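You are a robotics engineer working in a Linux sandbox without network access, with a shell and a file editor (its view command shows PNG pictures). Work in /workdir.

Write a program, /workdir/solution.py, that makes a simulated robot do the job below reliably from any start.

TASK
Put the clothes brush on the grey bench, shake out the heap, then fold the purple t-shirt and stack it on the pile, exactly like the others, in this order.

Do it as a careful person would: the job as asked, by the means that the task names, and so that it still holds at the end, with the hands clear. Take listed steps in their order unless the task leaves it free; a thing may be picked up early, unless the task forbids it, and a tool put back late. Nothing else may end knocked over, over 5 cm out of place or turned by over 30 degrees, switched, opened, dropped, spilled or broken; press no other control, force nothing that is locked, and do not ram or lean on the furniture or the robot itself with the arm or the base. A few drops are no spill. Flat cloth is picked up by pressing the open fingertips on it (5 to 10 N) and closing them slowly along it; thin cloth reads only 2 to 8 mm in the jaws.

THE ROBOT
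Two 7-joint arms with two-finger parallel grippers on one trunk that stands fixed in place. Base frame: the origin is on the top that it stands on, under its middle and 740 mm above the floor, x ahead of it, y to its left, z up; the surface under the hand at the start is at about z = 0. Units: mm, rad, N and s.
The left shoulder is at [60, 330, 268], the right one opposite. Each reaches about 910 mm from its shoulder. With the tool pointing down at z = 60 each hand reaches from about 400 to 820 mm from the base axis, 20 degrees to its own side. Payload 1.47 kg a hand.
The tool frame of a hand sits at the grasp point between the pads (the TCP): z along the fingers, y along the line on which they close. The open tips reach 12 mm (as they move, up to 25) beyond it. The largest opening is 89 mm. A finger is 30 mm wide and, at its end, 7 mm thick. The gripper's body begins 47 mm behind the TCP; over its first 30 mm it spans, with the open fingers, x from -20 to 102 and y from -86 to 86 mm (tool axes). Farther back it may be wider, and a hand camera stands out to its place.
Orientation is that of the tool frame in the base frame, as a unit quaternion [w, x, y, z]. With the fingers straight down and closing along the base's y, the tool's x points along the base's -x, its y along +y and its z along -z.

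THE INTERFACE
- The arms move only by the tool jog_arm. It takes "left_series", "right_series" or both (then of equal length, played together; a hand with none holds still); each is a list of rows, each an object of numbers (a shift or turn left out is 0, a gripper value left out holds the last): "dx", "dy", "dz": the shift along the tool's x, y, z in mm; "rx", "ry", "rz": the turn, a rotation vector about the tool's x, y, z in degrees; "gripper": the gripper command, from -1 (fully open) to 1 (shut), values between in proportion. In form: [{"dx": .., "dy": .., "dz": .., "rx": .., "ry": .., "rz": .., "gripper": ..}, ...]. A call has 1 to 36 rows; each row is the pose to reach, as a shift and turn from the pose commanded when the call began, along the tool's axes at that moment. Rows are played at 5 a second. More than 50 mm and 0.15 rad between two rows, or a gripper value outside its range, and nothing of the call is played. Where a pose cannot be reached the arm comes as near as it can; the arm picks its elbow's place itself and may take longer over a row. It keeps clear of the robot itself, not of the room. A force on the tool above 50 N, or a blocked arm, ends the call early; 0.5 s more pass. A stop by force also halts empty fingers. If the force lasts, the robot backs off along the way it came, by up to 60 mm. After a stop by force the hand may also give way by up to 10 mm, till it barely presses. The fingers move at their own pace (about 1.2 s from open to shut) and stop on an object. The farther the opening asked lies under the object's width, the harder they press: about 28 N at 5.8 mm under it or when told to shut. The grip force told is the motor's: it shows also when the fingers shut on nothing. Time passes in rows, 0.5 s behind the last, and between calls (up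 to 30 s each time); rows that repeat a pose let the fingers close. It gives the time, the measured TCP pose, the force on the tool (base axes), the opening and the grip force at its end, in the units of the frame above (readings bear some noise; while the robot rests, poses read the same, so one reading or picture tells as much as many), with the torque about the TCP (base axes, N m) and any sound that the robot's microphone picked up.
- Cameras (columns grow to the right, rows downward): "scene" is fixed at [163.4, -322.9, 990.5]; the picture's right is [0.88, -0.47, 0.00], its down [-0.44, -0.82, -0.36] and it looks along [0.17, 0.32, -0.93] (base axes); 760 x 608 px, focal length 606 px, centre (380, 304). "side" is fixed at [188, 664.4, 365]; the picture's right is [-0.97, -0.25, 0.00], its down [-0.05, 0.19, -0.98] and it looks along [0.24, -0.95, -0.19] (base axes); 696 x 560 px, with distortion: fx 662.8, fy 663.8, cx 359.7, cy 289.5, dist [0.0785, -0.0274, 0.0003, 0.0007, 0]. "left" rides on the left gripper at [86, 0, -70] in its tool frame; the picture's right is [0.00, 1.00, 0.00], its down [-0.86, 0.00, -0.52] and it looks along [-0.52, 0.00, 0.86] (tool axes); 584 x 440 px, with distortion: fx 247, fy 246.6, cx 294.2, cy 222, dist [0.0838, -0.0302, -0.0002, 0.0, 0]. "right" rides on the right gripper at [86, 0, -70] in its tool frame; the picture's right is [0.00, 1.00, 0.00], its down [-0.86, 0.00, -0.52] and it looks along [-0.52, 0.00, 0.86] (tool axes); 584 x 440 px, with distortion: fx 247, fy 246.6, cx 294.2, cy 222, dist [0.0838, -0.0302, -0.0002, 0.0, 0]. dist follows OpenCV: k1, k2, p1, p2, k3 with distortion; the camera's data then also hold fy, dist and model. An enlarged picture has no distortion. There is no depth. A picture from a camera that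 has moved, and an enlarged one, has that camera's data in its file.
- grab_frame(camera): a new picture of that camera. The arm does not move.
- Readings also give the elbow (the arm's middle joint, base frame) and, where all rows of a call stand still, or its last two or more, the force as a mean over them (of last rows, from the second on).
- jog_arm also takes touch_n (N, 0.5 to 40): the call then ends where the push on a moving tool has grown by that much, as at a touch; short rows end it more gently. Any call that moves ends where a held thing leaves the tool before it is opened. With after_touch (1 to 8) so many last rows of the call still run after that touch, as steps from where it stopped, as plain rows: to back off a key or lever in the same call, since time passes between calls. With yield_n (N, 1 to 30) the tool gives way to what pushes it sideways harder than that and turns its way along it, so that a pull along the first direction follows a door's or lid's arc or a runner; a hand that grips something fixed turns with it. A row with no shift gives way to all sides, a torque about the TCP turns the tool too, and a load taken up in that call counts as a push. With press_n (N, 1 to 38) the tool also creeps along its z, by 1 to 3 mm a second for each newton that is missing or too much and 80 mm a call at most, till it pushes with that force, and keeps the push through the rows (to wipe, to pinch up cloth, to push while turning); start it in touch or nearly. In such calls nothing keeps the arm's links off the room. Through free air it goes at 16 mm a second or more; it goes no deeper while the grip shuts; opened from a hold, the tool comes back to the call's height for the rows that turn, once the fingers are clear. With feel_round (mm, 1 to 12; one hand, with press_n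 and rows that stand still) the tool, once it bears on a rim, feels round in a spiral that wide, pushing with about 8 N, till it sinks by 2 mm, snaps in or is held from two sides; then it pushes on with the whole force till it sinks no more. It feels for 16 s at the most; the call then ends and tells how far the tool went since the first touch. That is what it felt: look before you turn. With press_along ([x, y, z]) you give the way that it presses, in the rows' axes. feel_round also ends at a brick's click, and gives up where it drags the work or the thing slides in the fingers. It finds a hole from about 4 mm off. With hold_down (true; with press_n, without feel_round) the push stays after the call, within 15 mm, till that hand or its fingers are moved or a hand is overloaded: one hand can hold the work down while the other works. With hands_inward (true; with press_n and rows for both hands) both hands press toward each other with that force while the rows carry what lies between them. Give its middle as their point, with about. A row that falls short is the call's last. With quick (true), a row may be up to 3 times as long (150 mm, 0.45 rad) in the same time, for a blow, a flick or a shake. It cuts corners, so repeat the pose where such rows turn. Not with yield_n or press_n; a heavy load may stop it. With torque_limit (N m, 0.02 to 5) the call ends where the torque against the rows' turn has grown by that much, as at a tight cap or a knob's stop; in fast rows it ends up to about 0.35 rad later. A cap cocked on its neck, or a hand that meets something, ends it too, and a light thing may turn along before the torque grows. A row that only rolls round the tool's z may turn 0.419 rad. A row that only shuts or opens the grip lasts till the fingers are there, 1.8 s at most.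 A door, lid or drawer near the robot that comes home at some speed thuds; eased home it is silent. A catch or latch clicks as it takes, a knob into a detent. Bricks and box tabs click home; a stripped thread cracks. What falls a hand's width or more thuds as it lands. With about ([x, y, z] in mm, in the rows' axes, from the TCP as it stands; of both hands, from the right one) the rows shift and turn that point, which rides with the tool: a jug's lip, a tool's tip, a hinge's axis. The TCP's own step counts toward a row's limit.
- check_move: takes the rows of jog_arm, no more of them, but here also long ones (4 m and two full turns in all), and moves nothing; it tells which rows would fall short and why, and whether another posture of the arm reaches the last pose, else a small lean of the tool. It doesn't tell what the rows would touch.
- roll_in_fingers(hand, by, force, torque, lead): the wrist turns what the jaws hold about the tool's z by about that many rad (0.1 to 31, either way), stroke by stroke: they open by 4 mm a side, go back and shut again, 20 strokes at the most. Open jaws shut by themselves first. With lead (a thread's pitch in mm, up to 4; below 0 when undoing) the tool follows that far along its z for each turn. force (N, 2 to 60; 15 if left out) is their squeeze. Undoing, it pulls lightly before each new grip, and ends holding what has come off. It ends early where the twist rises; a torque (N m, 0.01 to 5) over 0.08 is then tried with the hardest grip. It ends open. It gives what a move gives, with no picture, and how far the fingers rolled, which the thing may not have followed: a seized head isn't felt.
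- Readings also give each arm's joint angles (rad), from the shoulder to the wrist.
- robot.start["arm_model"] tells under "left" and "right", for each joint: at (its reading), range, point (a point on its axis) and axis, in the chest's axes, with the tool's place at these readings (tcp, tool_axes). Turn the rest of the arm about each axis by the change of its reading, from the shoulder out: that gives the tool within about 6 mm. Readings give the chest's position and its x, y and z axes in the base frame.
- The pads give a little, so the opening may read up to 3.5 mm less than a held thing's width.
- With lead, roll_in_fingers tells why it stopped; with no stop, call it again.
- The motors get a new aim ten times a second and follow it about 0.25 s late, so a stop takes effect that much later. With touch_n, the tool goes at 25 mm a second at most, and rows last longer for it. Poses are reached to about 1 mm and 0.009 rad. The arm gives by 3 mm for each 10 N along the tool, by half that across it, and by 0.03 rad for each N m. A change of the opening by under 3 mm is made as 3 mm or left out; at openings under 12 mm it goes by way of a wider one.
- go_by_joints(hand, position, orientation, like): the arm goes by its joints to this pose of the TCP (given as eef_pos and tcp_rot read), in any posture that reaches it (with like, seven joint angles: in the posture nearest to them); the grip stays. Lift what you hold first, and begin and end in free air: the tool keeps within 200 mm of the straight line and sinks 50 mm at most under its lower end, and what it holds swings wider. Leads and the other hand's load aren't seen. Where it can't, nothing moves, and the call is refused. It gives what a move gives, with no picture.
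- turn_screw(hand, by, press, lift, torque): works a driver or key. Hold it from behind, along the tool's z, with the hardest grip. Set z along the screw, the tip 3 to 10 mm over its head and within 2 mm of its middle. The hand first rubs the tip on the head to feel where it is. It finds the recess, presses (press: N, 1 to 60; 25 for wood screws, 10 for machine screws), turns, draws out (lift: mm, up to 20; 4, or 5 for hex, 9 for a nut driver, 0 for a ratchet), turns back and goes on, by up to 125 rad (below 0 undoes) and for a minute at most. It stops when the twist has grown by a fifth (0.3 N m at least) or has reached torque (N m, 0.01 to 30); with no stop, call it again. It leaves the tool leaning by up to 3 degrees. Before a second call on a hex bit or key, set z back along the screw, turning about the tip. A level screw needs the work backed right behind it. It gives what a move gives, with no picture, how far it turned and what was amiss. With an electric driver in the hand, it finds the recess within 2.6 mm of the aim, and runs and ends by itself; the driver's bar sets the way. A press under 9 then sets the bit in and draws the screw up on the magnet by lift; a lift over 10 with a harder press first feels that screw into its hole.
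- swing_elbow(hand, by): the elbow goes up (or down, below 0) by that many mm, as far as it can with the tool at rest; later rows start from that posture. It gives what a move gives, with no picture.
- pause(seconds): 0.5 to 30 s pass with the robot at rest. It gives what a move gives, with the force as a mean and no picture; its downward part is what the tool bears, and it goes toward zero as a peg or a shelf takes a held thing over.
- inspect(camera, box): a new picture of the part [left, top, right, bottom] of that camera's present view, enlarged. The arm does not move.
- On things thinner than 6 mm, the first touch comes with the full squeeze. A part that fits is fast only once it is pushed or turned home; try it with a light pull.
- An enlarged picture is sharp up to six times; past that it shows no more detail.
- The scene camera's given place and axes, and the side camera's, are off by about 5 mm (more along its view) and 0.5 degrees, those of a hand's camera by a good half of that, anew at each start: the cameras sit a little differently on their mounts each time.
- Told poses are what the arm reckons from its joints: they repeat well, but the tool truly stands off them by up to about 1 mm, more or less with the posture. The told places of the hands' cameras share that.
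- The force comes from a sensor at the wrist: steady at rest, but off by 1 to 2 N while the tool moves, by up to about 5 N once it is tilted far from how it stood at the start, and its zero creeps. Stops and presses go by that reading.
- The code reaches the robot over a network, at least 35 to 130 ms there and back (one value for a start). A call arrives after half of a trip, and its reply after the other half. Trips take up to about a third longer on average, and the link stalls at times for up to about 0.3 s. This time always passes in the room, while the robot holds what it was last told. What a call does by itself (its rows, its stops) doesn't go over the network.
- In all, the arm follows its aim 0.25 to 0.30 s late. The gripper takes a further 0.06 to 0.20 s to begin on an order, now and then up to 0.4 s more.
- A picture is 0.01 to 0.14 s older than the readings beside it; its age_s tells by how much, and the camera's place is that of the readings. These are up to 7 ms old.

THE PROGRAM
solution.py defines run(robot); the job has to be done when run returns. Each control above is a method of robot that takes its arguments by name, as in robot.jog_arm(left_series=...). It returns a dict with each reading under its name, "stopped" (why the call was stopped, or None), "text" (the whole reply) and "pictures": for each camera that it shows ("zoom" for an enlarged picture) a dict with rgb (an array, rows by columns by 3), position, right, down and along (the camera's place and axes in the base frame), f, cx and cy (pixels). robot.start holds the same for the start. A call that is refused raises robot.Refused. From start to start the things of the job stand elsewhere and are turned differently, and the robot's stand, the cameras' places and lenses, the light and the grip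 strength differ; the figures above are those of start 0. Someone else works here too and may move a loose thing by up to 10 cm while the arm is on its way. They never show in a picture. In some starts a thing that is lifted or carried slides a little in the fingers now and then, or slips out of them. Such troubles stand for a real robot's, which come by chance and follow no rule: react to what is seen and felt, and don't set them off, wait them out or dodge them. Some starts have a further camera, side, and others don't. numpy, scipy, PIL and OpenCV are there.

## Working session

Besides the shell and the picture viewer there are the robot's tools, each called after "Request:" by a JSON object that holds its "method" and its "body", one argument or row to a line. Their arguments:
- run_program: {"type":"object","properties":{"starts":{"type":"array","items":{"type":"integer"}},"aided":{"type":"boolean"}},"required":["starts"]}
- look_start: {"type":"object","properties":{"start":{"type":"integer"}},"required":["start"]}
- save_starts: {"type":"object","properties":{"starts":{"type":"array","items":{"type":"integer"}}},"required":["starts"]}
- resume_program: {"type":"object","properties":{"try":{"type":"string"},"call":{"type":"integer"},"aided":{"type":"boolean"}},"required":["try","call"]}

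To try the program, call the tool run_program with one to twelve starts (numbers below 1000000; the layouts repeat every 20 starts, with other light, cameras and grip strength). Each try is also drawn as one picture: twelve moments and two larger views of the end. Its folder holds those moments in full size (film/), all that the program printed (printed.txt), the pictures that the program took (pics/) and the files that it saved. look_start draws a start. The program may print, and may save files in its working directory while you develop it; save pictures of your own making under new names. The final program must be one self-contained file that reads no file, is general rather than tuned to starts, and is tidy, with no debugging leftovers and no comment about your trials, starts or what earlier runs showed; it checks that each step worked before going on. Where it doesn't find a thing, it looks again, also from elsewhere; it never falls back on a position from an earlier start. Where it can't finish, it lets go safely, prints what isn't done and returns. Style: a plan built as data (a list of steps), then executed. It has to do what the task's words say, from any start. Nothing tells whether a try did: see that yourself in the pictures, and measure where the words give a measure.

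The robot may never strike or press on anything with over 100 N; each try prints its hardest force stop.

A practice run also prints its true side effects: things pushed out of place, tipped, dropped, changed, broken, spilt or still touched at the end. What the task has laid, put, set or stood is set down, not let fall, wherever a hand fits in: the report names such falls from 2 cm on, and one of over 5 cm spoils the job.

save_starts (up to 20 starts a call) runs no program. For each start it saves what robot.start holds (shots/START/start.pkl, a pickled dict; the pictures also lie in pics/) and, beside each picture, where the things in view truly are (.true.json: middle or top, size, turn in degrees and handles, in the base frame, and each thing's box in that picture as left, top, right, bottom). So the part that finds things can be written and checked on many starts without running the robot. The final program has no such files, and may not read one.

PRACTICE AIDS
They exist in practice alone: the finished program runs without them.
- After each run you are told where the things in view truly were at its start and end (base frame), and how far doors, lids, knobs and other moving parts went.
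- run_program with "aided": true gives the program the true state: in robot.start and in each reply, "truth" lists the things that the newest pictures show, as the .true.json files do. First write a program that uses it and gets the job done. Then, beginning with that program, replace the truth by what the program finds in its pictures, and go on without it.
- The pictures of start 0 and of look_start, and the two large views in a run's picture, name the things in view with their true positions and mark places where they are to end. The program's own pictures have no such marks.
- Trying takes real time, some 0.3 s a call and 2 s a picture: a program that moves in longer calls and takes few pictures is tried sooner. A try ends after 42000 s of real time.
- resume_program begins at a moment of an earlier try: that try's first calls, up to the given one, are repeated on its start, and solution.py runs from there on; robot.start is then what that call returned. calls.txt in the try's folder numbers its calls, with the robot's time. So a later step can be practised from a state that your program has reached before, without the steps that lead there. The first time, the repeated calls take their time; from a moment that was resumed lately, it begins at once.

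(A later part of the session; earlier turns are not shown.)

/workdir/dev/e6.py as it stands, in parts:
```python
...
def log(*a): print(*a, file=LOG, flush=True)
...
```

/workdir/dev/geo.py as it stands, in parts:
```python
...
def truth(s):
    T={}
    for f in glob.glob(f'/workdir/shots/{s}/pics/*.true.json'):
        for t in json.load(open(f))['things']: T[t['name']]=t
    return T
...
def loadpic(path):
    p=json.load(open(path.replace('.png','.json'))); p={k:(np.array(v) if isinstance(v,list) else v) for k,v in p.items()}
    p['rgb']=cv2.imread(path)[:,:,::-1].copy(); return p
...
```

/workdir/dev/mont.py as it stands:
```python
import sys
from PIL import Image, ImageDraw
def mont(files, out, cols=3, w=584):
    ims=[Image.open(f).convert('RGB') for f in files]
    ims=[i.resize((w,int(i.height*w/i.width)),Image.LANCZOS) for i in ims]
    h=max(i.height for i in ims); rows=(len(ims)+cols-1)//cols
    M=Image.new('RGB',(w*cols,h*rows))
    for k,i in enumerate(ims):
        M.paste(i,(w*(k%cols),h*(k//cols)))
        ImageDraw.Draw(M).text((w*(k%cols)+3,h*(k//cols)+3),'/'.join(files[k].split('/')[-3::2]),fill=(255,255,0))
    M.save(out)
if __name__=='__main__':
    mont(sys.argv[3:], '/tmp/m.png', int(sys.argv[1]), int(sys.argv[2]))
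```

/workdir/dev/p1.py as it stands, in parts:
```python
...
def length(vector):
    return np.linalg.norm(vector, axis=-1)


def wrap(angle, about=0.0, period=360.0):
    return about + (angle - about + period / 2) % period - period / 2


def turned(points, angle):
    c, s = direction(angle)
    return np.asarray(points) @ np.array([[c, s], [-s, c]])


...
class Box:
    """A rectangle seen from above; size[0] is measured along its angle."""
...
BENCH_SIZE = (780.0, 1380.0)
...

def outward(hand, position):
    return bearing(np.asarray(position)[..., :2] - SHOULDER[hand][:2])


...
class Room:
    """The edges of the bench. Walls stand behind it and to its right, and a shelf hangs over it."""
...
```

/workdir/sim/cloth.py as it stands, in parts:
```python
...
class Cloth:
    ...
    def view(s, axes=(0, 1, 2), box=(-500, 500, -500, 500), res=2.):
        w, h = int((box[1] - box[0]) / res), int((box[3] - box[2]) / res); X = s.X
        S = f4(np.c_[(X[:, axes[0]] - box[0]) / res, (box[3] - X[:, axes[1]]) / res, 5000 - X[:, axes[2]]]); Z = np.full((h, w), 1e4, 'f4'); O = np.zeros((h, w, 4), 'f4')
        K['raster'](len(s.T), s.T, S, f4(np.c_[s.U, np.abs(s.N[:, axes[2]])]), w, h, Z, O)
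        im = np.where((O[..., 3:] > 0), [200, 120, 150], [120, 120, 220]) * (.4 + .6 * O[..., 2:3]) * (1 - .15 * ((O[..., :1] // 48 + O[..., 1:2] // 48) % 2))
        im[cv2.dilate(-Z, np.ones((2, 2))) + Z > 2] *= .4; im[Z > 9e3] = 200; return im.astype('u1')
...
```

Request:
{"method": "run_program", "body": {
  "starts": [5,8,12,13,7,17,16,1],
  "aided": true
}}

```text
start 5: the program ran to its end; ended at 9 s after 7 calls; force stops 0; side effects: none; picture: runs/009_start5/film.png
truly, at the start (base frame, mm): clothes brush middle [334.0, -23.0, 59.0], turned 14.0 degrees; grey bench top [295.0, 147.0, 0.0], turned -90.0 degrees; purple t-shirt middle [302.0, 359.0, 54.0], its own corners (two of the hem, then the upper outer ends) [[384.0, 320.0, 2.0], [360.0, 338.0, 2.0], [390.0, 407.0, 26.0], [379.0, 400.0, 1.0]], the middle of its top edge [273.0, 368.0, 88.0], 10% lying open; folded pink t-shirt middle [390.0, -108.0, 34.0], turned -69.0 degrees; folded grey t-shirt middle [400.0, -104.0, 14.0], turned -71.0 degrees; shirt board middle [395.0, -102.0, 3.0], turned -70.0 degrees; laundry tray middle [196.0, 656.0, 25.0], turned 177.0 degrees
truly, at the end (base frame, mm): clothes brush middle [334.0, -23.0, 59.0], turned 14.0 degrees; grey bench top [295.0, 147.0, 0.0], turned -90.0 degrees; purple t-shirt middle [302.0, 359.0, 54.0], its own corners (two of the hem, then the upper outer ends) [[384.0, 320.0, 2.0], [360.0, 338.0, 2.0], [390.0, 407.0, 26.0], [379.0, 400.0, 1.0]], the middle of its top edge [273.0, 368.0, 88.0], 10% lying open; folded pink t-shirt middle [390.0, -108.0, 34.0], turned -69.0 degrees; folded grey t-shirt middle [400.0, -104.0, 14.0], turned -71.0 degrees; laundry tray middle [196.0, 656.0, 25.0], turned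 177.0 degrees; shirt board middle [395.0, -102.0, 3.0], turned -70.0 degrees; orange cloth middle [307.0, -427.0, 20.0], its own corners [[250.0, -377.0, 1.0], [216.0, -442.0, 8.0], [403.0, -458.0, 1.0], [355.0, -335.0, 1.0]], 23% lying open

start 8: the program ran to its end; ended at 39 s after 19 calls; force stops 0; side effects: none; picture: runs/009_start8/film.png
truly, at the start (base frame, mm): clothes brush middle [381.0, -162.0, 59.0], turned 3.0 degrees; grey bench top [345.0, -3.0, 0.0], turned -90.0 degrees; purple t-shirt middle [336.0, 230.0, 44.0], its own corners (two of the hem, then the upper outer ends) [[243.0, 222.0, 3.0], [347.0, 248.0, 2.0], [256.0, 105.0, 12.0], [268.0, 289.0, 1.0]], the middle of its top edge [446.0, 198.0, 4.0], 12% lying open; folded pink t-shirt middle [420.0, -256.0, 34.0], turned -80.0 degrees; folded grey t-shirt middle [433.0, -241.0, 14.0], turned -83.0 degrees; shirt board middle [426.0, -251.0, 3.0], turned -81.0 degrees; laundry tray middle [259.0, 565.0, 25.0], turned 176.0 degrees
truly, at the end (base frame, mm): clothes brush middle [381.0, -162.0, 59.0], turned 3.0 degrees; grey bench top [345.0, -3.0, 0.0], turned -90.0 degrees; purple t-shirt middle [336.0, 230.0, 44.0], its own corners (two of the hem, then the upper outer ends) [[243.0, 222.0, 3.0], [347.0, 248.0, 2.0], [256.0, 105.0, 12.0], [268.0, 289.0, 1.0]], the middle of its top edge [446.0, 198.0, 4.0], 12% lying open; folded pink t-shirt middle [420.0, -256.0, 34.0], turned -80.0 degrees; folded grey t-shirt middle [433.0, -241.0, 14.0], turned -83.0 degrees; shirt board middle [426.0, -251.0, 3.0], turned -81.0 degrees

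start 12: the program ran to its end; ended at 8 s after 7 calls; force stops 0; side effects: none; picture: runs/009_start12/film.png
truly, at the start (base frame, mm): clothes brush middle [302.0, -481.0, 59.0], turned -1.0 degrees; grey bench top [295.0, -303.0, 0.0], turned -90.0 degrees; purple t-shirt middle [287.0, -70.0, 44.0], its own corners (two of the hem, then the upper outer ends) [[193.0, -78.0, 3.0], [297.0, -52.0, 2.0], [206.0, -195.0, 12.0], [218.0, -11.0, 1.0]], the middle of its top edge [396.0, -102.0, 4.0], 12% lying open; folded pink t-shirt middle [335.0, -578.0, 34.0], turned -84.0 degrees; laundry tray middle [325.0, 215.0, 25.0], turned 166.0 degrees; folded grey t-shirt middle [349.0, -566.0, 14.0], turned -86.0 degrees; shirt board middle [341.0, -573.0, 3.0], turned -85.0 degrees
truly, at the end (base frame, mm): clothes brush middle [302.0, -481.0, 59.0], turned -1.0 degrees; grey bench top [295.0, -303.0, 0.0], turned -90.0 degrees; purple t-shirt middle [287.0, -70.0, 44.0], its own corners (two of the hem, then the upper outer ends) [[193.0, -78.0, 3.0], [297.0, -52.0, 2.0], [206.0, -195.0, 12.0], [218.0, -11.0, 1.0]], the middle of its top edge [396.0, -102.0, 4.0], 12% lying open; folded pink t-shirt middle [335.0, -578.0, 34.0], turned -84.0 degrees; folded grey t-shirt middle [349.0, -566.0, 14.0], turned -86.0 degrees; laundry tray middle [325.0, 215.0, 25.0], turned 166.0 degrees; shirt board middle [341.0, -573.0, 3.0], turned -85.0 degrees; orange cloth middle [307.0, -877.0, 20.0], its own corners [[250.0, -827.0, 1.0], [216.0, -892.0, 8.0], [403.0, -908.0, 1.0], [355.0, -785.0, 1.0]], 23% lying open
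truly, parts that move: door lever turns from 0 (shut) to 40 (open) degrees: -0 at the start, -0 to -0 on the way, -0 at the end

start 13: the program ran to its end; ended at 40 s after 19 calls; force stops 0; side effects: none; picture: runs/009_start13/film.png
truly, at the start (base frame, mm): clothes brush middle [331.0, -261.0, 59.0], turned 12.0 degrees; grey bench top [345.0, -103.0, 0.0], turned -90.0 degrees; purple t-shirt middle [353.0, 85.0, 44.0], its own corners (two of the hem, then the upper outer ends) [[447.0, 92.0, 3.0], [343.0, 66.0, 2.0], [434.0, 209.0, 12.0], [422.0, 25.0, 1.0]], the middle of its top edge [244.0, 116.0, 4.0], 12% lying open; folded pink t-shirt middle [384.0, -348.0, 34.0], turned -71.0 degrees; folded grey t-shirt middle [395.0, -342.0, 14.0], turned -73.0 degrees; laundry tray middle [367.0, 392.0, 25.0], turned -169.0 degrees; shirt board middle [389.0, -342.0, 3.0], turned -72.0 degrees
truly, at the end (base frame, mm): clothes brush middle [331.0, -261.0, 59.0], turned 12.0 degrees; grey bench top [345.0, -103.0, 0.0], turned -90.0 degrees; purple t-shirt middle [353.0, 85.0, 44.0], its own corners (two of the hem, then the upper outer ends) [[447.0, 92.0, 3.0], [343.0, 66.0, 2.0], [434.0, 209.0, 12.0], [422.0, 25.0, 1.0]], the middle of its top edge [244.0, 116.0, 4.0], 12% lying open; laundry tray middle [367.0, 392.0, 25.0], turned -169.0 degrees; folded pink t-shirt middle [384.0, -348.0, 34.0], turned -71.0 degrees; folded grey t-shirt middle [395.0, -342.0, 14.0], turned -73.0 degrees; shirt board middle [389.0, -342.0, 3.0], turned -72.0 degrees

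start 7: the program ran to its end; ended at 9 s after 7 calls; force stops 0; side effects: none; picture: runs/009_start7/film.png
truly, at the start (base frame, mm): clothes brush middle [337.0, -364.0, 59.0], turned -15.0 degrees; grey bench top [245.0, -203.0, 0.0], turned -90.0 degrees; purple t-shirt middle [252.0, 9.0, 54.0], its own corners (two of the hem, then the upper outer ends) [[335.0, -30.0, 2.0], [310.0, -12.0, 2.0], [340.0, 57.0, 26.0], [329.0, 50.0, 1.0]], the middle of its top edge [223.0, 18.0, 87.0], 10% lying open; laundry tray middle [372.0, 302.0, 25.0], turned 164.0 degrees; folded pink t-shirt middle [345.0, -465.0, 34.0], turned -98.0 degrees; folded grey t-shirt middle [361.0, -466.0, 14.0], turned -100.0 degrees
truly, at the end (base frame, mm): clothes brush middle [337.0, -364.0, 59.0], turned -15.0 degrees; grey bench top [245.0, -203.0, 0.0], turned -90.0 degrees; purple t-shirt middle [252.0, 9.0, 54.0], its own corners (two of the hem, then the upper outer ends) [[335.0, -30.0, 2.0], [310.0, -12.0, 2.0], [340.0, 57.0, 26.0], [329.0, 50.0, 1.0]], the middle of its top edge [223.0, 18.0, 87.0], 10% lying open; folded pink t-shirt middle [345.0, -465.0, 34.0], turned -98.0 degrees; folded grey t-shirt middle [361.0, -466.0, 14.0], turned -100.0 degrees; laundry tray middle [372.0, 302.0, 25.0], turned 164.0 degrees; shirt board middle [352.0, -462.0, 3.0], turned -99.0 degrees; orange cloth middle [257.0, -777.0, 20.0], its own corners [[200.0, -727.0, 1.0], [166.0, -792.0, 8.0], [353.0, -808.0, 1.0], [305.0, -685.0, 1.0]], 23% lying open

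start 17: the program ran to its end; ended at 8 s after 7 calls; force stops 0; side effects: none; picture: runs/009_start17/film.png
truly, at the start (base frame, mm): clothes brush middle [401.0, -300.0, 59.0], turned -21.0 degrees; grey bench top [345.0, -153.0, 0.0], turned -90.0 degrees; purple t-shirt middle [353.0, 35.0, 44.0], its own corners (two of the hem, then the upper outer ends) [[447.0, 42.0, 3.0], [343.0, 16.0, 2.0], [434.0, 159.0, 12.0], [422.0, -25.0, 1.0]], the middle of its top edge [244.0, 66.0, 4.0], 12% lying open; laundry tray middle [409.0, 368.0, 25.0], turned 153.0 degrees; folded pink t-shirt middle [397.0, -402.0, 34.0], turned -104.0 degrees; folded grey t-shirt middle [412.0, -396.0, 14.0], turned -107.0 degrees; shirt board middle [404.0, -399.0, 3.0], turned -105.0 degrees
truly, at the end (base frame, mm): clothes brush middle [401.0, -300.0, 59.0], turned -21.0 degrees; grey bench top [345.0, -153.0, 0.0], turned -90.0 degrees; purple t-shirt middle [353.0, 35.0, 44.0], its own corners (two of the hem, then the upper outer ends) [[447.0, 42.0, 3.0], [343.0, 16.0, 2.0], [434.0, 159.0, 12.0], [422.0, -25.0, 1.0]], the middle of its top edge [244.0, 66.0, 4.0], 12% lying open; folded pink t-shirt middle [397.0, -402.0, 34.0], turned -104.0 degrees; folded grey t-shirt middle [412.0, -396.0, 14.0], turned -107.0 degrees; laundry tray middle [409.0, 368.0, 25.0], turned 153.0 degrees; shirt board middle [404.0, -399.0, 3.0], turned -105.0 degrees; orange cloth middle [357.0, -727.0, 20.0], its own corners [[300.0, -677.0, 1.0], [266.0, -742.0, 8.0], [453.0, -758.0, 1.0], [405.0, -635.0, 1.0]], 23% lying open

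start 16: the program crashed; ended at 7 s after 4 calls; force stops 0; side effects: none; picture: runs/009_start16/film.png
truly, at the start (base frame, mm): clothes brush middle [319.0, 25.0, 59.0], turned -18.0 degrees; grey bench top [295.0, 147.0, 0.0], turned -90.0 degrees; purple t-shirt middle [288.0, 356.0, 54.0], its own corners (two of the hem, then the upper outer ends) [[205.0, 394.0, 2.0], [230.0, 376.0, 2.0], [200.0, 307.0, 26.0], [211.0, 314.0, 1.0]], the middle of its top edge [317.0, 346.0, 87.0], 10% lying open; folded pink t-shirt middle [321.0, -76.0, 34.0], turned -101.0 degrees; folded grey t-shirt middle [337.0, -74.0, 14.0], turned -103.0 degrees; shirt board middle [328.0, -74.0, 3.0], turned -102.0 degrees
truly, at the end (base frame, mm): clothes brush middle [319.0, 25.0, 59.0], turned -18.0 degrees; grey bench top [295.0, 147.0, 0.0], turned -90.0 degrees; purple t-shirt middle [288.0, 356.0, 54.0], its own corners (two of the hem, then the upper outer ends) [[205.0, 394.0, 2.0], [230.0, 376.0, 2.0], [200.0, 307.0, 26.0], [211.0, 314.0, 1.0]], the middle of its top edge [317.0, 346.0, 87.0], 10% lying open; orange cloth middle [306.0, -427.0, 20.0], its own corners [[250.0, -377.0, 1.0], [215.0, -442.0, 8.0], [403.0, -459.0, 1.0], [354.0, -335.0, 1.0]], 23% lying open; folded pink t-shirt middle [321.0, -76.0, 34.0], turned -101.0 degrees
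Traceback (most recent call last):
  File "solution.py", line 301, in run
    pl = np.array(T['folded pink t-shirt']['centre'][:2]); tr = np.array(T['laundry tray']['centre'][:2])
                                                                         ~^^^^^^^^^^^^^^^^
KeyError: 'laundry tray'

start 1: the program ran to its end; ended at 9 s after 7 calls; force stops 0; side effects: none; picture: runs/009_start1/film.png
truly, at the start (base frame, mm): clothes brush middle [396.0, -383.0, 59.0], turned -11.0 degrees; grey bench top [345.0, -253.0, 0.0], turned -90.0 degrees; purple t-shirt middle [353.0, -65.0, 44.0], its own corners (two of the hem, then the upper outer ends) [[447.0, -58.0, 3.0], [343.0, -84.0, 2.0], [434.0, 59.0, 12.0], [422.0, -125.0, 1.0]], the middle of its top edge [244.0, -34.0, 4.0], 12% lying open; laundry tray middle [401.0, 203.0, 25.0], turned 177.0 degrees; folded pink t-shirt middle [409.0, -484.0, 34.0], turned -94.0 degrees; folded grey t-shirt middle [426.0, -486.0, 14.0], turned -97.0 degrees; shirt board middle [416.0, -480.0, 3.0], turned -95.0 degrees
truly, at the end (base frame, mm): clothes brush middle [396.0, -383.0, 59.0], turned -11.0 degrees; grey bench top [345.0, -253.0, 0.0], turned -90.0 degrees; purple t-shirt middle [353.0, -65.0, 44.0], its own corners (two of the hem, then the upper outer ends) [[447.0, -58.0, 3.0], [343.0, -84.0, 2.0], [434.0, 59.0, 12.0], [422.0, -125.0, 1.0]], the middle of its top edge [244.0, -34.0, 4.0], 12% lying open; folded pink t-shirt middle [409.0, -484.0, 34.0], turned -94.0 degrees; folded grey t-shirt middle [426.0, -486.0, 14.0], turned -97.0 degrees; laundry tray middle [401.0, 203.0, 25.0], turned 177.0 degrees; shirt board middle [416.0, -480.0, 3.0], turned -95.0 degrees
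```

```bash
cd /workdir; cut -c1-330 runs/009_start8/log.txt; ls runs/009_start16/pics runs/009_start5/pics | grep png | tr '\n' ' '; python3 dev/mont.py 4 420 runs/009_start16/pics/00{0_scene,3_left,4_right}.png shots/14/pics/000_scene.png runs/009_start5/pics/00{3_left,4_right,6_left,7_right}.png runs/009_start12/pics/00{3_left,4_right,6_left,7_right}.png
```

```text
unwind clk 3.8 None | [400.1, 330.2, 359.8, 0.3, 23.9, 89.0] F[-0.1, -0.3, -0.3] gap 89.0 g0.2 | [389.9, -34.7, 290.4, 180.0, 0.0, 89.0] F[-0.1, -0.1, 0.0] gap 89.0 g0.0
unwind clk 7.3 None | [400.1, 330.1, 359.8, 0.3, 23.9, 89.0] F[0.1, -0.1, -0.4] gap 89.0 g0.0 | [400.0, -330.4, 359.5, -0.2, 24.1, 89.0] F[-0.2, 0.0, 0.2] gap 89.0 g0.0
look clk 8.8 None | [260.3, 565.2, 301.4, 0.0, 22.2, 89.0] F[0.6, -0.2, -0.4] gap 89.0 g0.1 | [374.7, -255.8, 300.2, 0.2, 22.0, 89.0] F[-0.1, 0.1, 0.2] gap 89.0 g0.1
{'clothes brush': [381.0, -162.0, 59.0], 'grey bench': [345.0, -3.0, 0.0], 'purple t-shirt': [336.0, 230.0, 44.0], 'folded pink t-shirt': [420.0, -256.0, 34.0], 'folded grey t-shirt': [433.0, -241.0, 14.0], 'laundry tray': [259.0, 565.0, 25.0], 'shirt board': [426.0, -251.0, 3.0], 'orange cloth': [357.0, -577.0, 20.0]}
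hover clk 12.8 None | [624.2, 298.9, 4.4, 90.0, -0.0, 60.0] F[0.1, -0.5, -0.4] gap 60.5 g0.1 | [625.0, -2.2, 7.5, 89.9, -0.0, 60.0] F[-0.2, -0.3, -0.4] gap 59.5 g0.0
press clk 17.6 None | [625.7, 299.2, 2.4, 89.7, 0.2, 0.0] F[-0.6, -0.5, 5.7] gap 0.0 g22.9 | [624.8, -1.5, 2.3, 89.9, 0.0, 0.0] F[-2.1, -0.1, 5.6] gap 0.0 g22.0
clock: 17.6
left_eef_pos: [625.6, 299.2, 24.4]
left_tcp_rot: [0.001, 0.709, 0.705, 0.001]
left_force: [-0.6, -0.5, 5.7]
left_mean force: [-1.65, -0.31, 5.37]
left_torque: [-0.01, -0.08, 0.02]
left_finger_gap: 0.0
left_grip_force: 22.9
left_joint angles: [0.024, 0.599, 0.033, 1.836, -0.028, 0.705, 1.639]
left_elbow: [267.9, 322.9, 481.0]
right_eef_pos: [624.8, -1.5, 24.3]
right_tcp_rot: [0.0, 0.708
hover clk 20.1 None | [624.1, 297.8, 25.9, 89.7, -0.4, 60.0] F[0.3, -0.2, -0.4] gap 60.5 g0.2 | [624.3, -1.3, 25.5, 89.9, -0.1, 60.0] F[0.1, 0.1, -0.3] gap 60.2 g0.1
press clk 23.5 None | [623.7, 298.5, 10.3, 89.7, -0.2, 0.0] F[-0.1, -0.2, -0.3] gap 0.0 g20.6 | [624.0, -1.6, 7.7, 89.8, 0.3, 0.0] F[0.2, -0.2, 0.1] gap 0.0 g22.7
clock: 23.5
left_eef_pos: [623.8, 298.4, 32.3]
left_tcp_rot: [-0.002, 0.709, 0.705, 0.0]
left_force: [-0.1, -0.2, -0.3]
left_mean force: [0.05, -0.07, -0.16]
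left_torque: [0.03, -0.02, 0.01]
left_finger_gap: 0.0
left_grip_force: 20.6
left_joint angles: [0.031, 0.579, 0.028, 1.838, -0.028, 0.728, 1.642]
left_elbow: [264.0, 322.0, 484.1]
right_eef_pos: [623.9, -1.6, 29.7]
right_tcp_rot: [0.001, 0.70
hover clk 25.1 None | [623.9, 297.6, 29.6, 89.8, 0.4, 60.0] F[0.2, -0.2, -0.4] gap 60.2 g0.1 | [624.6, -1.8, 29.7, 89.8, 0.0, 60.0] F[0.4, 0.1, -0.2] gap 60.2 g0.0
press clk 26.9 None | [623.9, 297.2, 27.2, 89.7, -0.2, 0.0] F[0.4, -0.5, 0.3] gap 0.0 g20.2 | [624.4, -1.4, 29.5, 89.8, -0.1, 0.0] F[0.2, 0.0, -0.2] gap 0.0 g22.7
clock: 26.9
left_eef_pos: [624.0, 297.2, 49.2]
left_tcp_rot: [-0.002, 0.709, 0.705, -0.001]
left_force: [0.4, -0.5, 0.3]
left_torque: [0.05, 0.06, 0.0]
left_finger_gap: 0.0
left_grip_force: 20.2
left_joint angles: [0.033, 0.55, 0.028, 1.831, -0.023, 0.768, 1.641]
left_elbow: [257.0, 322.2, 491.0]
right_eef_pos: [624.4, -1.4, 51.5]
right_tcp_rot: [0.0, 0.708, 0.706, -0.001]
right_force: [0.2, 0.0, 
touch clk 31.5 stopped in row 9 (right hand): the force on the tool changed by as much as was asked; the commanded pose now lies on the row's line, as far along as the tool got | [624.0, 297.9, -0.8, 89.7, 0.2, 60.0] F[-0.4, -0.3, 0.7] gap 60.2 g0.7 | [624.5, -1.8, -1.0, 89.8, 0.0, 60.0] F[0.2, -0.1, 0.5] gap 60.2 g0.3
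clock: 31.5
left_eef_pos: [623.9, 297.9, 21.2]
left_tcp_rot: [0.001, 0.709, 0.705, 0.002]
left_force: [-0.4, -0.3, 0.7]
left_torque: [0.03, 0.02, 0.01]
left_finger_gap: 60.2
left_grip_force: 0.7
left_joint angles: [0.038, 0.599, 0.021, 1.845, -0.023, 0.695, 1.637]
left_elbow: [268.0, 321.1, 479.9]
r
touch clk 35.7 stopped in row 14 (left hand): the force on the tool changed by as much as was asked; the commanded pose now lies on the row's line, as far along as the tool got | [624.6, 298.2, -0.9, 89.7, 0.0, 60.0] F[-0.3, -0.5, 0.8] gap 60.2 g0.4 | [624.9, -1.5, -1.3, 89.8, 0.0, 60.0] F[0.2, -0.5, 1.0] gap 60.2 g0.4
clock: 35.7
left_eef_pos: [624.6, 298.3, 21.1]
left_tcp_rot: [0.001, 0.709, 0.705, -0.001]
left_force: [-0.3, -0.5, 0.8]
left_torque: [0.08, 0.05, 0.01]
left_finger_gap: 60.2
left_grip_force: 0.4
left_joint angles: [0.04, 0.602, 0.016, 1.84, -0.012, 0.7, 1.63]
left_elbow: [269.2, 321.1, 479.9]
right
000_left.png 000_right.png 000_scene.png 000_side.png 004_left.png 005_right.png 000_left.png 000_right.png 000_scene.png 000_side.png 004_left.png 005_right.png 007_left.png 008_right.png Traceback (most recent call last):
  File "/workdir/dev/mont.py", line 13, in <module>
    mont(sys.argv[3:], '/tmp/m.png', int(sys.argv[1]), int(sys.argv[2]))
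    ~~~~^^^^^^^^^^^^^^^^^^^^^^^^^^^^^^^^^^^^^^^^^^^^^^^^^^^^^^^^^^^^^^^^
  File "/workdir/dev/mont.py", line 4, in mont
    ims=[Image.open(f).convert('RGB') for f in files]
         ~~~~~~~~~~^^^
    fp = builtins.open(filename, "rb")
FileNotFoundError: [Errno 2] No such file or directory: 'runs/009_start16/pics/003_left.png'
```

View /tmp/m.png

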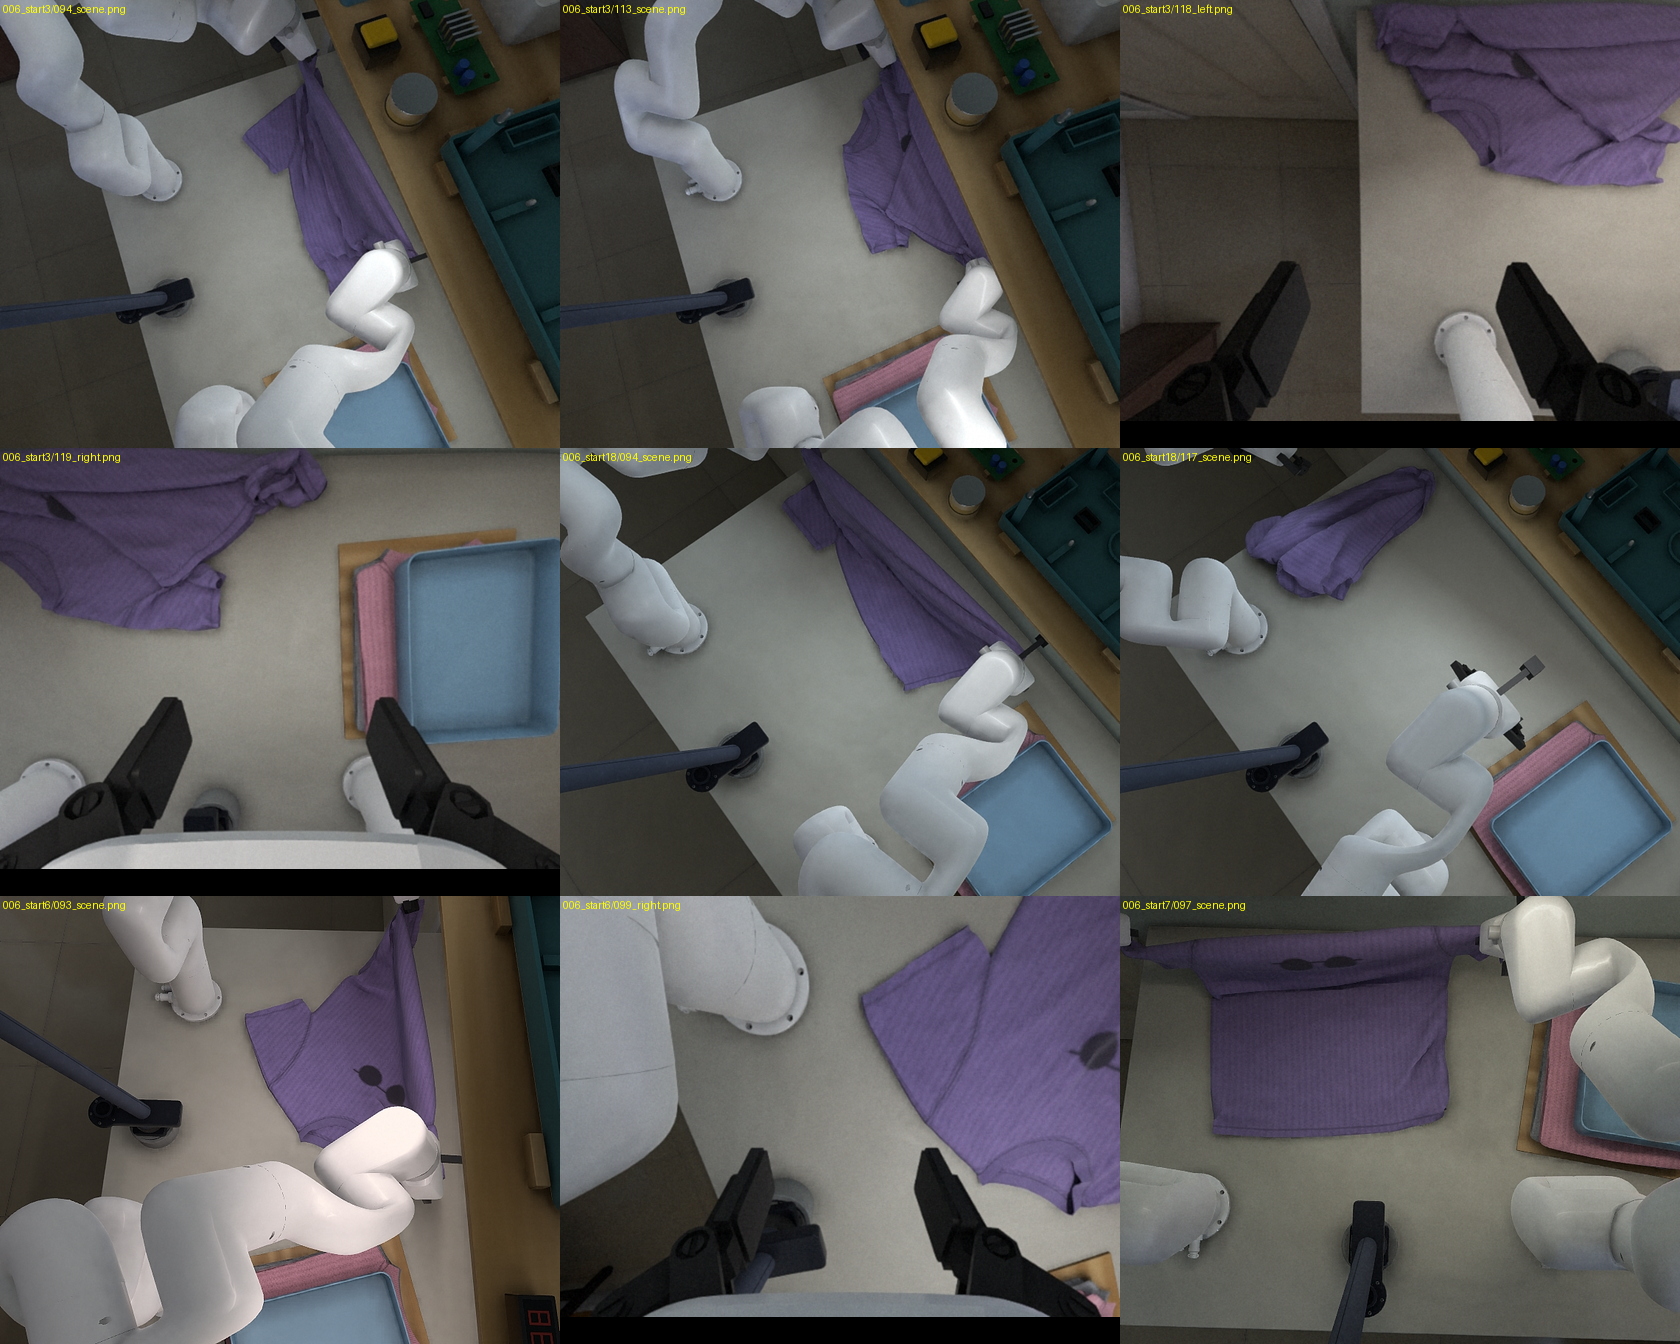

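```bash
cd /workdir; python3 dev/mont.py 4 400 runs/009_start16/pics/00{0_scene,4_left,5_right}.png shots/14/pics/000_scene.png runs/009_start5/pics/00{4_left,5_right,7_left,8_right}.png runs/009_start12/pics/00{4_left,5_right,7_left,8_right}.png; cat runs/009_start8/calls.txt | cut -c1-150 | sed -n 7,16p
```

```text
7 9.0 s grab_frame
8 12.8 s jog_arm
9 17.6 s jog_arm
10 20.1 s jog_arm
11 23.5 s jog_arm
12 25.1 s jog_arm
13 26.9 s jog_arm
14 29.1 s jog_arm
15 31.5 s jog_arm
16 32.4 s jog_arm
```

View /tmp/m.png

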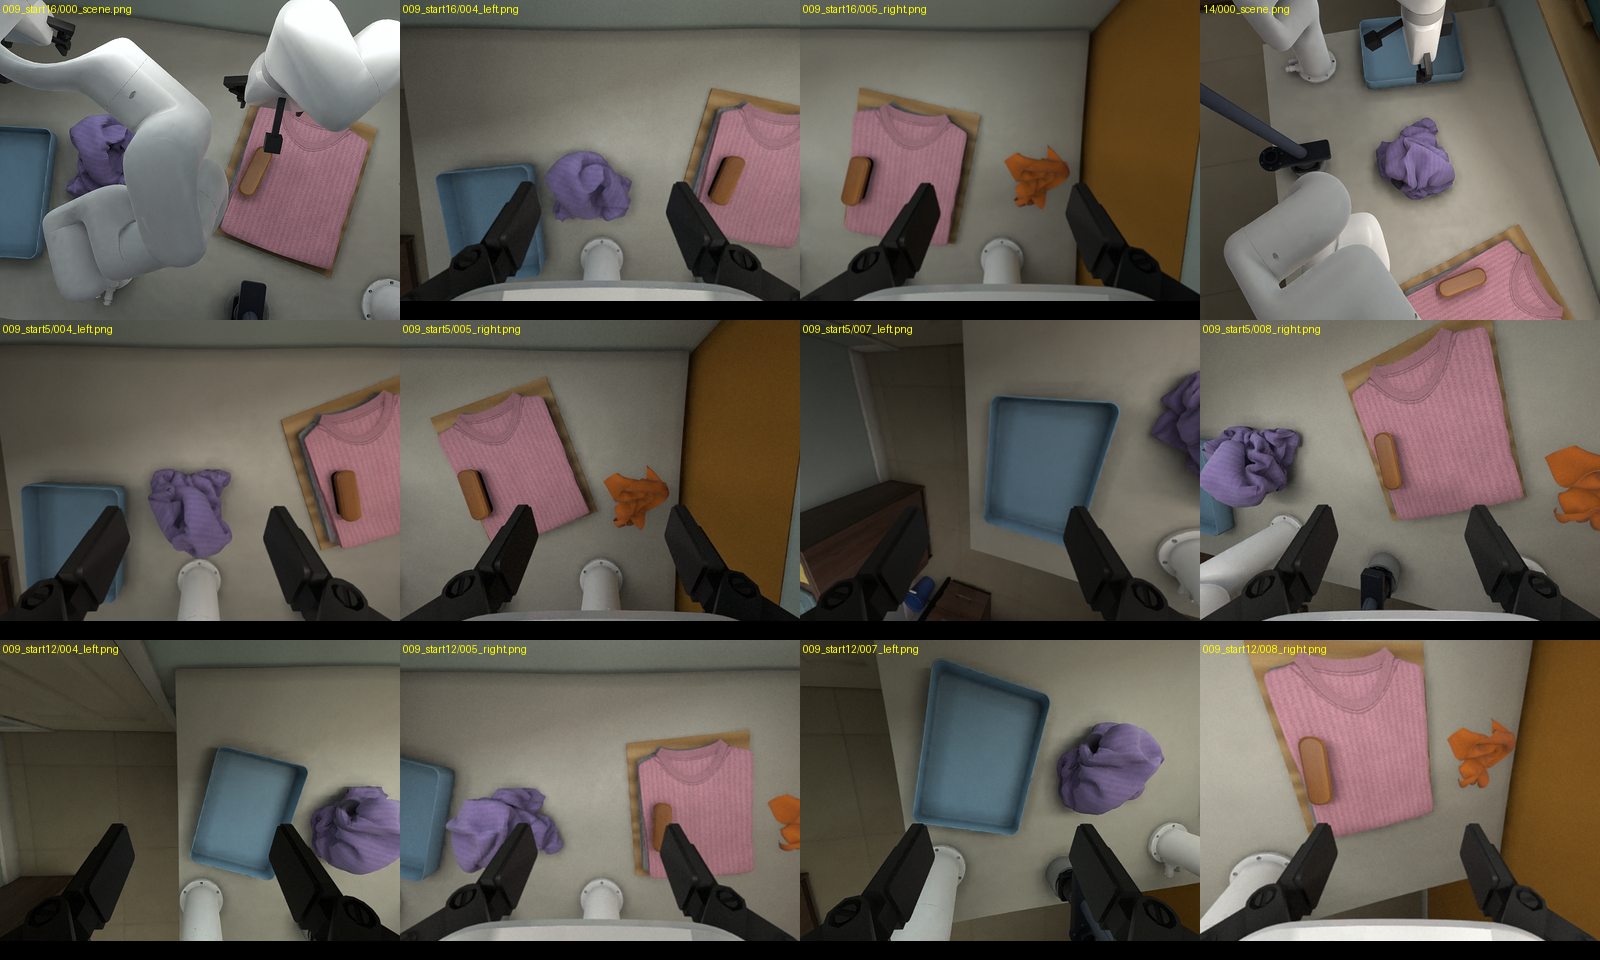

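```bash
cd /workdir; cat > dev/p2.py <<'E'


# ---------------------------------------------------------------- seeing
# The hand cameras' pictures are laid onto a level plane: row and column of that map are x and y.

CELL = 2.5
MAP_ORIGIN = np.array([-200.0, -1100.0])
MAP = np.stack(np.meshgrid(np.arange(MAP_ORIGIN[0], 850, CELL), np.arange(MAP_ORIGIN[1], 950, CELL), indexing="ij"), -1)
COLOURS = {                     # log(red / green) and log(blue / green), less those of the bench
    "bench": (0.0, 0.0), "purple": (0.12, 0.43), "pink": (0.31, 0.16), "blue": (-0.29, 0.22),
    "wood": (0.33, -0.3), "orange": (0.65, -0.8)}
FINGER_IN_PICTURE = np.array([  # one open finger and half the gripper, in focal lengths from the middle
    [0.55, 0.14], [0.37, 0.14], [0.32, 0.40], [0.48, 0.74], [0.0, 0.74], [0.0, 1.0], [1.3, 1.0], [1.25, 0.84], [0.93, 0.55]])


def disc(diameter):
    size = 2 * round(diameter / CELL / 2) + 1
    return cv2.getStructuringElement(cv2.MORPH_ELLIPSE, (size, size))


def opened(mask, diameter):
    return cv2.morphologyEx(mask.astype(np.uint8), cv2.MORPH_OPEN, disc(diameter)) > 0


def closed(mask, diameter):
    return cv2.morphologyEx(mask.astype(np.uint8), cv2.MORPH_CLOSE, disc(diameter)) > 0


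def grown(mask, by):
    return cv2.dilate(mask.astype(np.uint8), disc(2 * by)) > 0


def area(mask):
    return np.count_nonzero(mask) * CELL ** 2


def to_cells(points):
    """Places as the (column, row) pairs that OpenCV draws with."""
    return np.round((np.asarray(points) - MAP_ORIGIN) / CELL)[..., ::-1].astype(np.int32)


def value_at(layer, points):
    cells = np.clip(to_cells(points), 0, [layer.shape[1] - 1, layer.shape[0] - 1])
    return layer[cells[..., 1], cells[..., 0]]


def filled(outline):
    return cv2.fillPoly(np.zeros(MAP.shape[:2], np.uint8), [to_cells(outline)], 1) > 0


def outlines(mask):
    """The outer outlines of a mask's patches, the largest first."""
    found, _ = cv2.findContours(mask.astype(np.uint8), cv2.RETR_EXTERNAL, cv2.CHAIN_APPROX_NONE)
    return [MAP_ORIGIN + CELL * line[:, 0, ::-1] for line in sorted(found, key=cv2.contourArea, reverse=True)]


def box_round(points, near_angle=None):
    """The rectangle that fits an outline best, along its longer side or the side nearest a given angle."""
    def spread(angle):
        local = turned(points, -angle)
        low, high = np.percentile(local, [4, 96], axis=0)
        return np.minimum(np.abs(np.minimum(local - low, high - local).min(axis=1)), 12).mean(), angle, low, high
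    _, angle, low, high = min((spread(angle) for angle in np.arange(-45, 45, 0.5)), key=lambda fit: fit[0])
    middle, size = turned((low + high) / 2, angle), high - low
    crosswise = size[1] > size[0] if near_angle is None else abs(wrap(angle - near_angle, 0, 180)) > 45
    if crosswise:
        angle, size = angle + 90, size[::-1]
    return Box(middle, tuple(size), wrap(angle, near_angle or 0.0, 180))


def project(picture, points):
    """The pixels of points in a picture, and their place in focal lengths from its middle."""
    offset = (points - picture["position"]).astype(np.float32)
    depth = np.maximum(offset @ np.float32(picture["along"]), 1)
    x, y = offset @ np.float32(picture["right"]) / depth, offset @ np.float32(picture["down"]) / depth
    k1, k2 = picture.get("dist", (0, 0))[:2]
    square = np.minimum(x * x + y * y, 2.6)
    scale = 1 + k1 * square + k2 * square * square
    return (np.float32(picture["cx"] + picture["f"] * scale * x),
            np.float32(picture["cy"] + picture.get("fy", picture["f"]) * scale * y))


class View:
    """Hand camera pictures seen from above, as if everything lay at one height."""

    def __init__(self, pictures, z, links=()):
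        points = np.dstack([MAP, np.full(MAP.shape[:2], z)])
        layers, weights = [], []
        for picture in pictures:
            u, v = project(picture, points)
            colour = np.log(cv2.GaussianBlur(picture["rgb"].astype(np.float32), (0, 0), 0.7) + 2)
            layer = cv2.remap(colour, u, v, cv2.INTER_LINEAR)
            free = cv2.remap(self.unmasked(picture), u, v, cv2.INTER_NEAREST) > 0
            free &= ~self.behind(links, np.asarray(picture["position"]), z)
            weight = free / length(points - picture["position"])
            layers.append(layer - self.bench_colour(layer[weight > 0.8 * weight.max()]))
            weights.append(weight)
        best = np.argmax(weights, axis=0)
        colour = np.take_along_axis(np.array(layers), best[None, :, :, None], axis=0)[0]
        self.seen = np.max(weights, axis=0) > 0
        self.light = colour[..., 1]
        self.tint = colour[..., [0, 2]] - colour[..., [1]]
        self.kind = np.argmin([length(self.tint - np.float32(tint)) for tint in COLOURS.values()], axis=0)

    @staticmethod
    def unmasked(picture):
        free = np.ones(picture["rgb"].shape[:2], np.uint8)
        for side in (1, -1):
            corners = FINGER_IN_PICTURE * [side, 1] * picture["f"] + [picture["cx"], picture["cy"]]
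            cv2.fillPoly(free, [corners.astype(np.int32)], 0)
        return free

    @staticmethod
    def behind(links, eye, z):
        """Where the arms' links, given as points along them, hide the plane."""
        hidden = np.zeros(MAP.shape[:2], np.uint8)
        for point in links:
            if point[2] < eye[2] - 60:
                scale = (eye[2] - z) / (eye[2] - point[2])
                centre = eye[:2] + scale * (point[:2] - eye[:2])
                cv2.circle(hidden, to_cells(centre).tolist(), round(55 * scale / CELL), 1, -1)
        return hidden > 0

    @staticmethod
    def bench_colour(samples):
        """The bench is the commonest grey among the brighter samples."""
        samples = samples[samples[:, 1] > np.percentile(samples[:, 1], 25)][::5]
        tint = samples[:, [0, 2]] - samples[:, [1]]
        grey = np.array([0.02, -0.08])
        for radius in (0.22, 0.14, 0.08):
            distance = length(tint - grey)
            near = distance <= max(radius, np.percentile(distance, 3))
            grey = np.median(tint[near], axis=0)
        return np.median(samples[near, 1]) + np.float32([grey[0], 0, grey[1]])

    def mask(self, colour, room=None):
        mask = self.seen & (self.kind == list(COLOURS).index(colour))
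        if room:
            mask &= (MAP[..., 0] < room.back + 15) & (MAP[..., 1] > room.right) & (MAP[..., 1] < room.left + 40)
            mask &= MAP[..., 0] > room.near - 40
        return mask


def find_room(view):
    """Slide the bench's rectangle to where its sides show as long, straight edges."""
    inner = ~grown(~view.seen, 12)
    middle = []
    for axis, size in enumerate(BENCH_SIZE):
        layers = cv2.GaussianBlur(np.dstack([view.light, view.tint]), (0, 0), 1.5)
        slope = np.gradient(layers, axis=axis) * inner[..., None]
        across = MAP[0, :, 1] if axis == 0 else MAP[:, 0, 0]
        band = (across > -350) & (across < 350) if axis == 0 else (across > 150) & (across < 600)
        edge = length(np.compress(band, np.clip(slope, -0.05, 0.05), axis=1 - axis).mean(axis=1 - axis))
        places = MAP_ORIGIN[axis] + CELL * np.arange(len(edge))
        trials = np.arange(200, 420, CELL) if axis == 0 else np.arange(-400, 250, CELL)
        score = sum(np.interp(trials + side * size / 2, places, edge, 0, 0) for side in (1, -1))
        middle.append(trials[np.argmax(score)])
    (near, right), (back, left) = (np.array(middle) + side * np.array(BENCH_SIZE) / 2 for side in (-1, 1))
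    return Room(near, back, right, left)
E
cat > /tmp/t1.py <<'E'
import sys,glob; sys.path.insert(0,'/workdir/dev')
exec(open('/workdir/dev/p1.py').read()+open('/workdir/dev/p2.py').read())
import geo,time,matplotlib
E
cat > dev/load.py <<'E'
import sys,glob,time,os,pickle; sys.path.insert(0,'/workdir/dev')
for _f in ('p1','p2','p3','p4'):
    if os.path.exists(f'/workdir/dev/{_f}.py'): exec(compile(open(f'/workdir/dev/{_f}.py').read(),f'/workdir/dev/{_f}.py','exec'))
import geo
def rgb(v):
    c=np.exp(np.dstack([v.light+v.tint[...,1],v.light,v.light+v.tint[...,0]]))*140*v.seen[...,None]
    return np.clip(c,0,255).astype('u1')
def up(im): return np.ascontiguousarray(im[::-1,::-1])
def line(im,pts,col,close=True): cv2.polylines(im,[to_cells(pts)],close,col,1)
def sheet(ims,cols,scale=1,out='/tmp/m.png'):
    ims=list(ims)+[np.zeros_like(ims[0])]*(-len(ims)%cols)
    m=np.vstack([np.hstack(ims[i:i+cols]) for i in range(0,len(ims),cols)]); cv2.imwrite(out,cv2.resize(m,None,fx=scale,fy=scale,interpolation=cv2.INTER_AREA))
E
cat > /tmp/t1.py <<'E'
exec(open('/workdir/dev/load.py').read())
ims=[]; sc=np.full((600,600,3),255,'u1')
for d in sorted(glob.glob('/workdir/runs/00[6789]_start*')):
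    s=int(d.split('start')[1]); f=sorted(glob.glob(d+'/pics/00[1-9]_left.png'))[:1]+sorted(glob.glob(d+'/pics/00[1-9]_right.png'))[:1]
    t=time.time(); v=View([geo.loadpic(x) for x in f],0); r=find_room(v); T=geo.truth(s); cx,cy=T['grey bench']['top'][:2]
    print(d[-11:],round(r.back-cx-390),round(r.left-cy-690),end=' | ')
    if '009' in d:
        im=rgb(v); pal=np.array([(128,128,128),(200,60,150),(180,150,255),(255,150,0),(40,120,180),(0,100,255)],'u1')
        if len(ims)<6: ims+=[up(im),up(pal[v.kind]*v.seen[...,None])]
        inb=v.seen&(abs(MAP[...,0]-cx)<380)&(abs(MAP[...,1]-cy)<680)
        for t_,c in zip(v.tint[inb][::9],im[inb][::9]):
            q=(int(250+t_[0]*300),int(200-t_[1]*300))
            if 0<=q[0]<600 and 0<=q[1]<600: sc[q[1],q[0]]=c
for c in COLOURS.values(): cv2.circle(sc,(int(250+c[0]*300),int(200-c[1]*300)),4,(0,0,0),-1)
sheet(ims,2,.6); m=cv2.imread('/tmp/m.png'); cv2.imwrite('/tmp/m.png',np.hstack([m,cv2.resize(sc,(m.shape[0],)*2,interpolation=0)])); print(time.time()-t)
E
python3 /tmp/t1.py
```

```text
/006_start0 -12 3 | /006_start1 -20 8 | 006_start10 15 10 | 006_start13 -22 -4 | 006_start14 20 8 | 006_start15 18 3 | 006_start17 -12 10 | 006_start18 15 8 | /006_start2 -15 8 | /006_start3 18 6 | /006_start6 0 3 | /006_start7 18 10 | /007_start0 20 3 | 007_start12 20 10 | 007_start19 22 10 | /007_start7 18 3 | 008_start10 18 6 | 008_start15 20 -2 | /008_start4 20 -277 | /008_start9 15 -280 | /009_start1 2 8 | 009_start12 20 10 | 009_start13 2 -4 | 009_start16 2 0 | 009_start17 8 -10 | /009_start5 8 -10 | /009_start7 18 6 | /009_start8 8 -14 | 0.27164506912231445
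```

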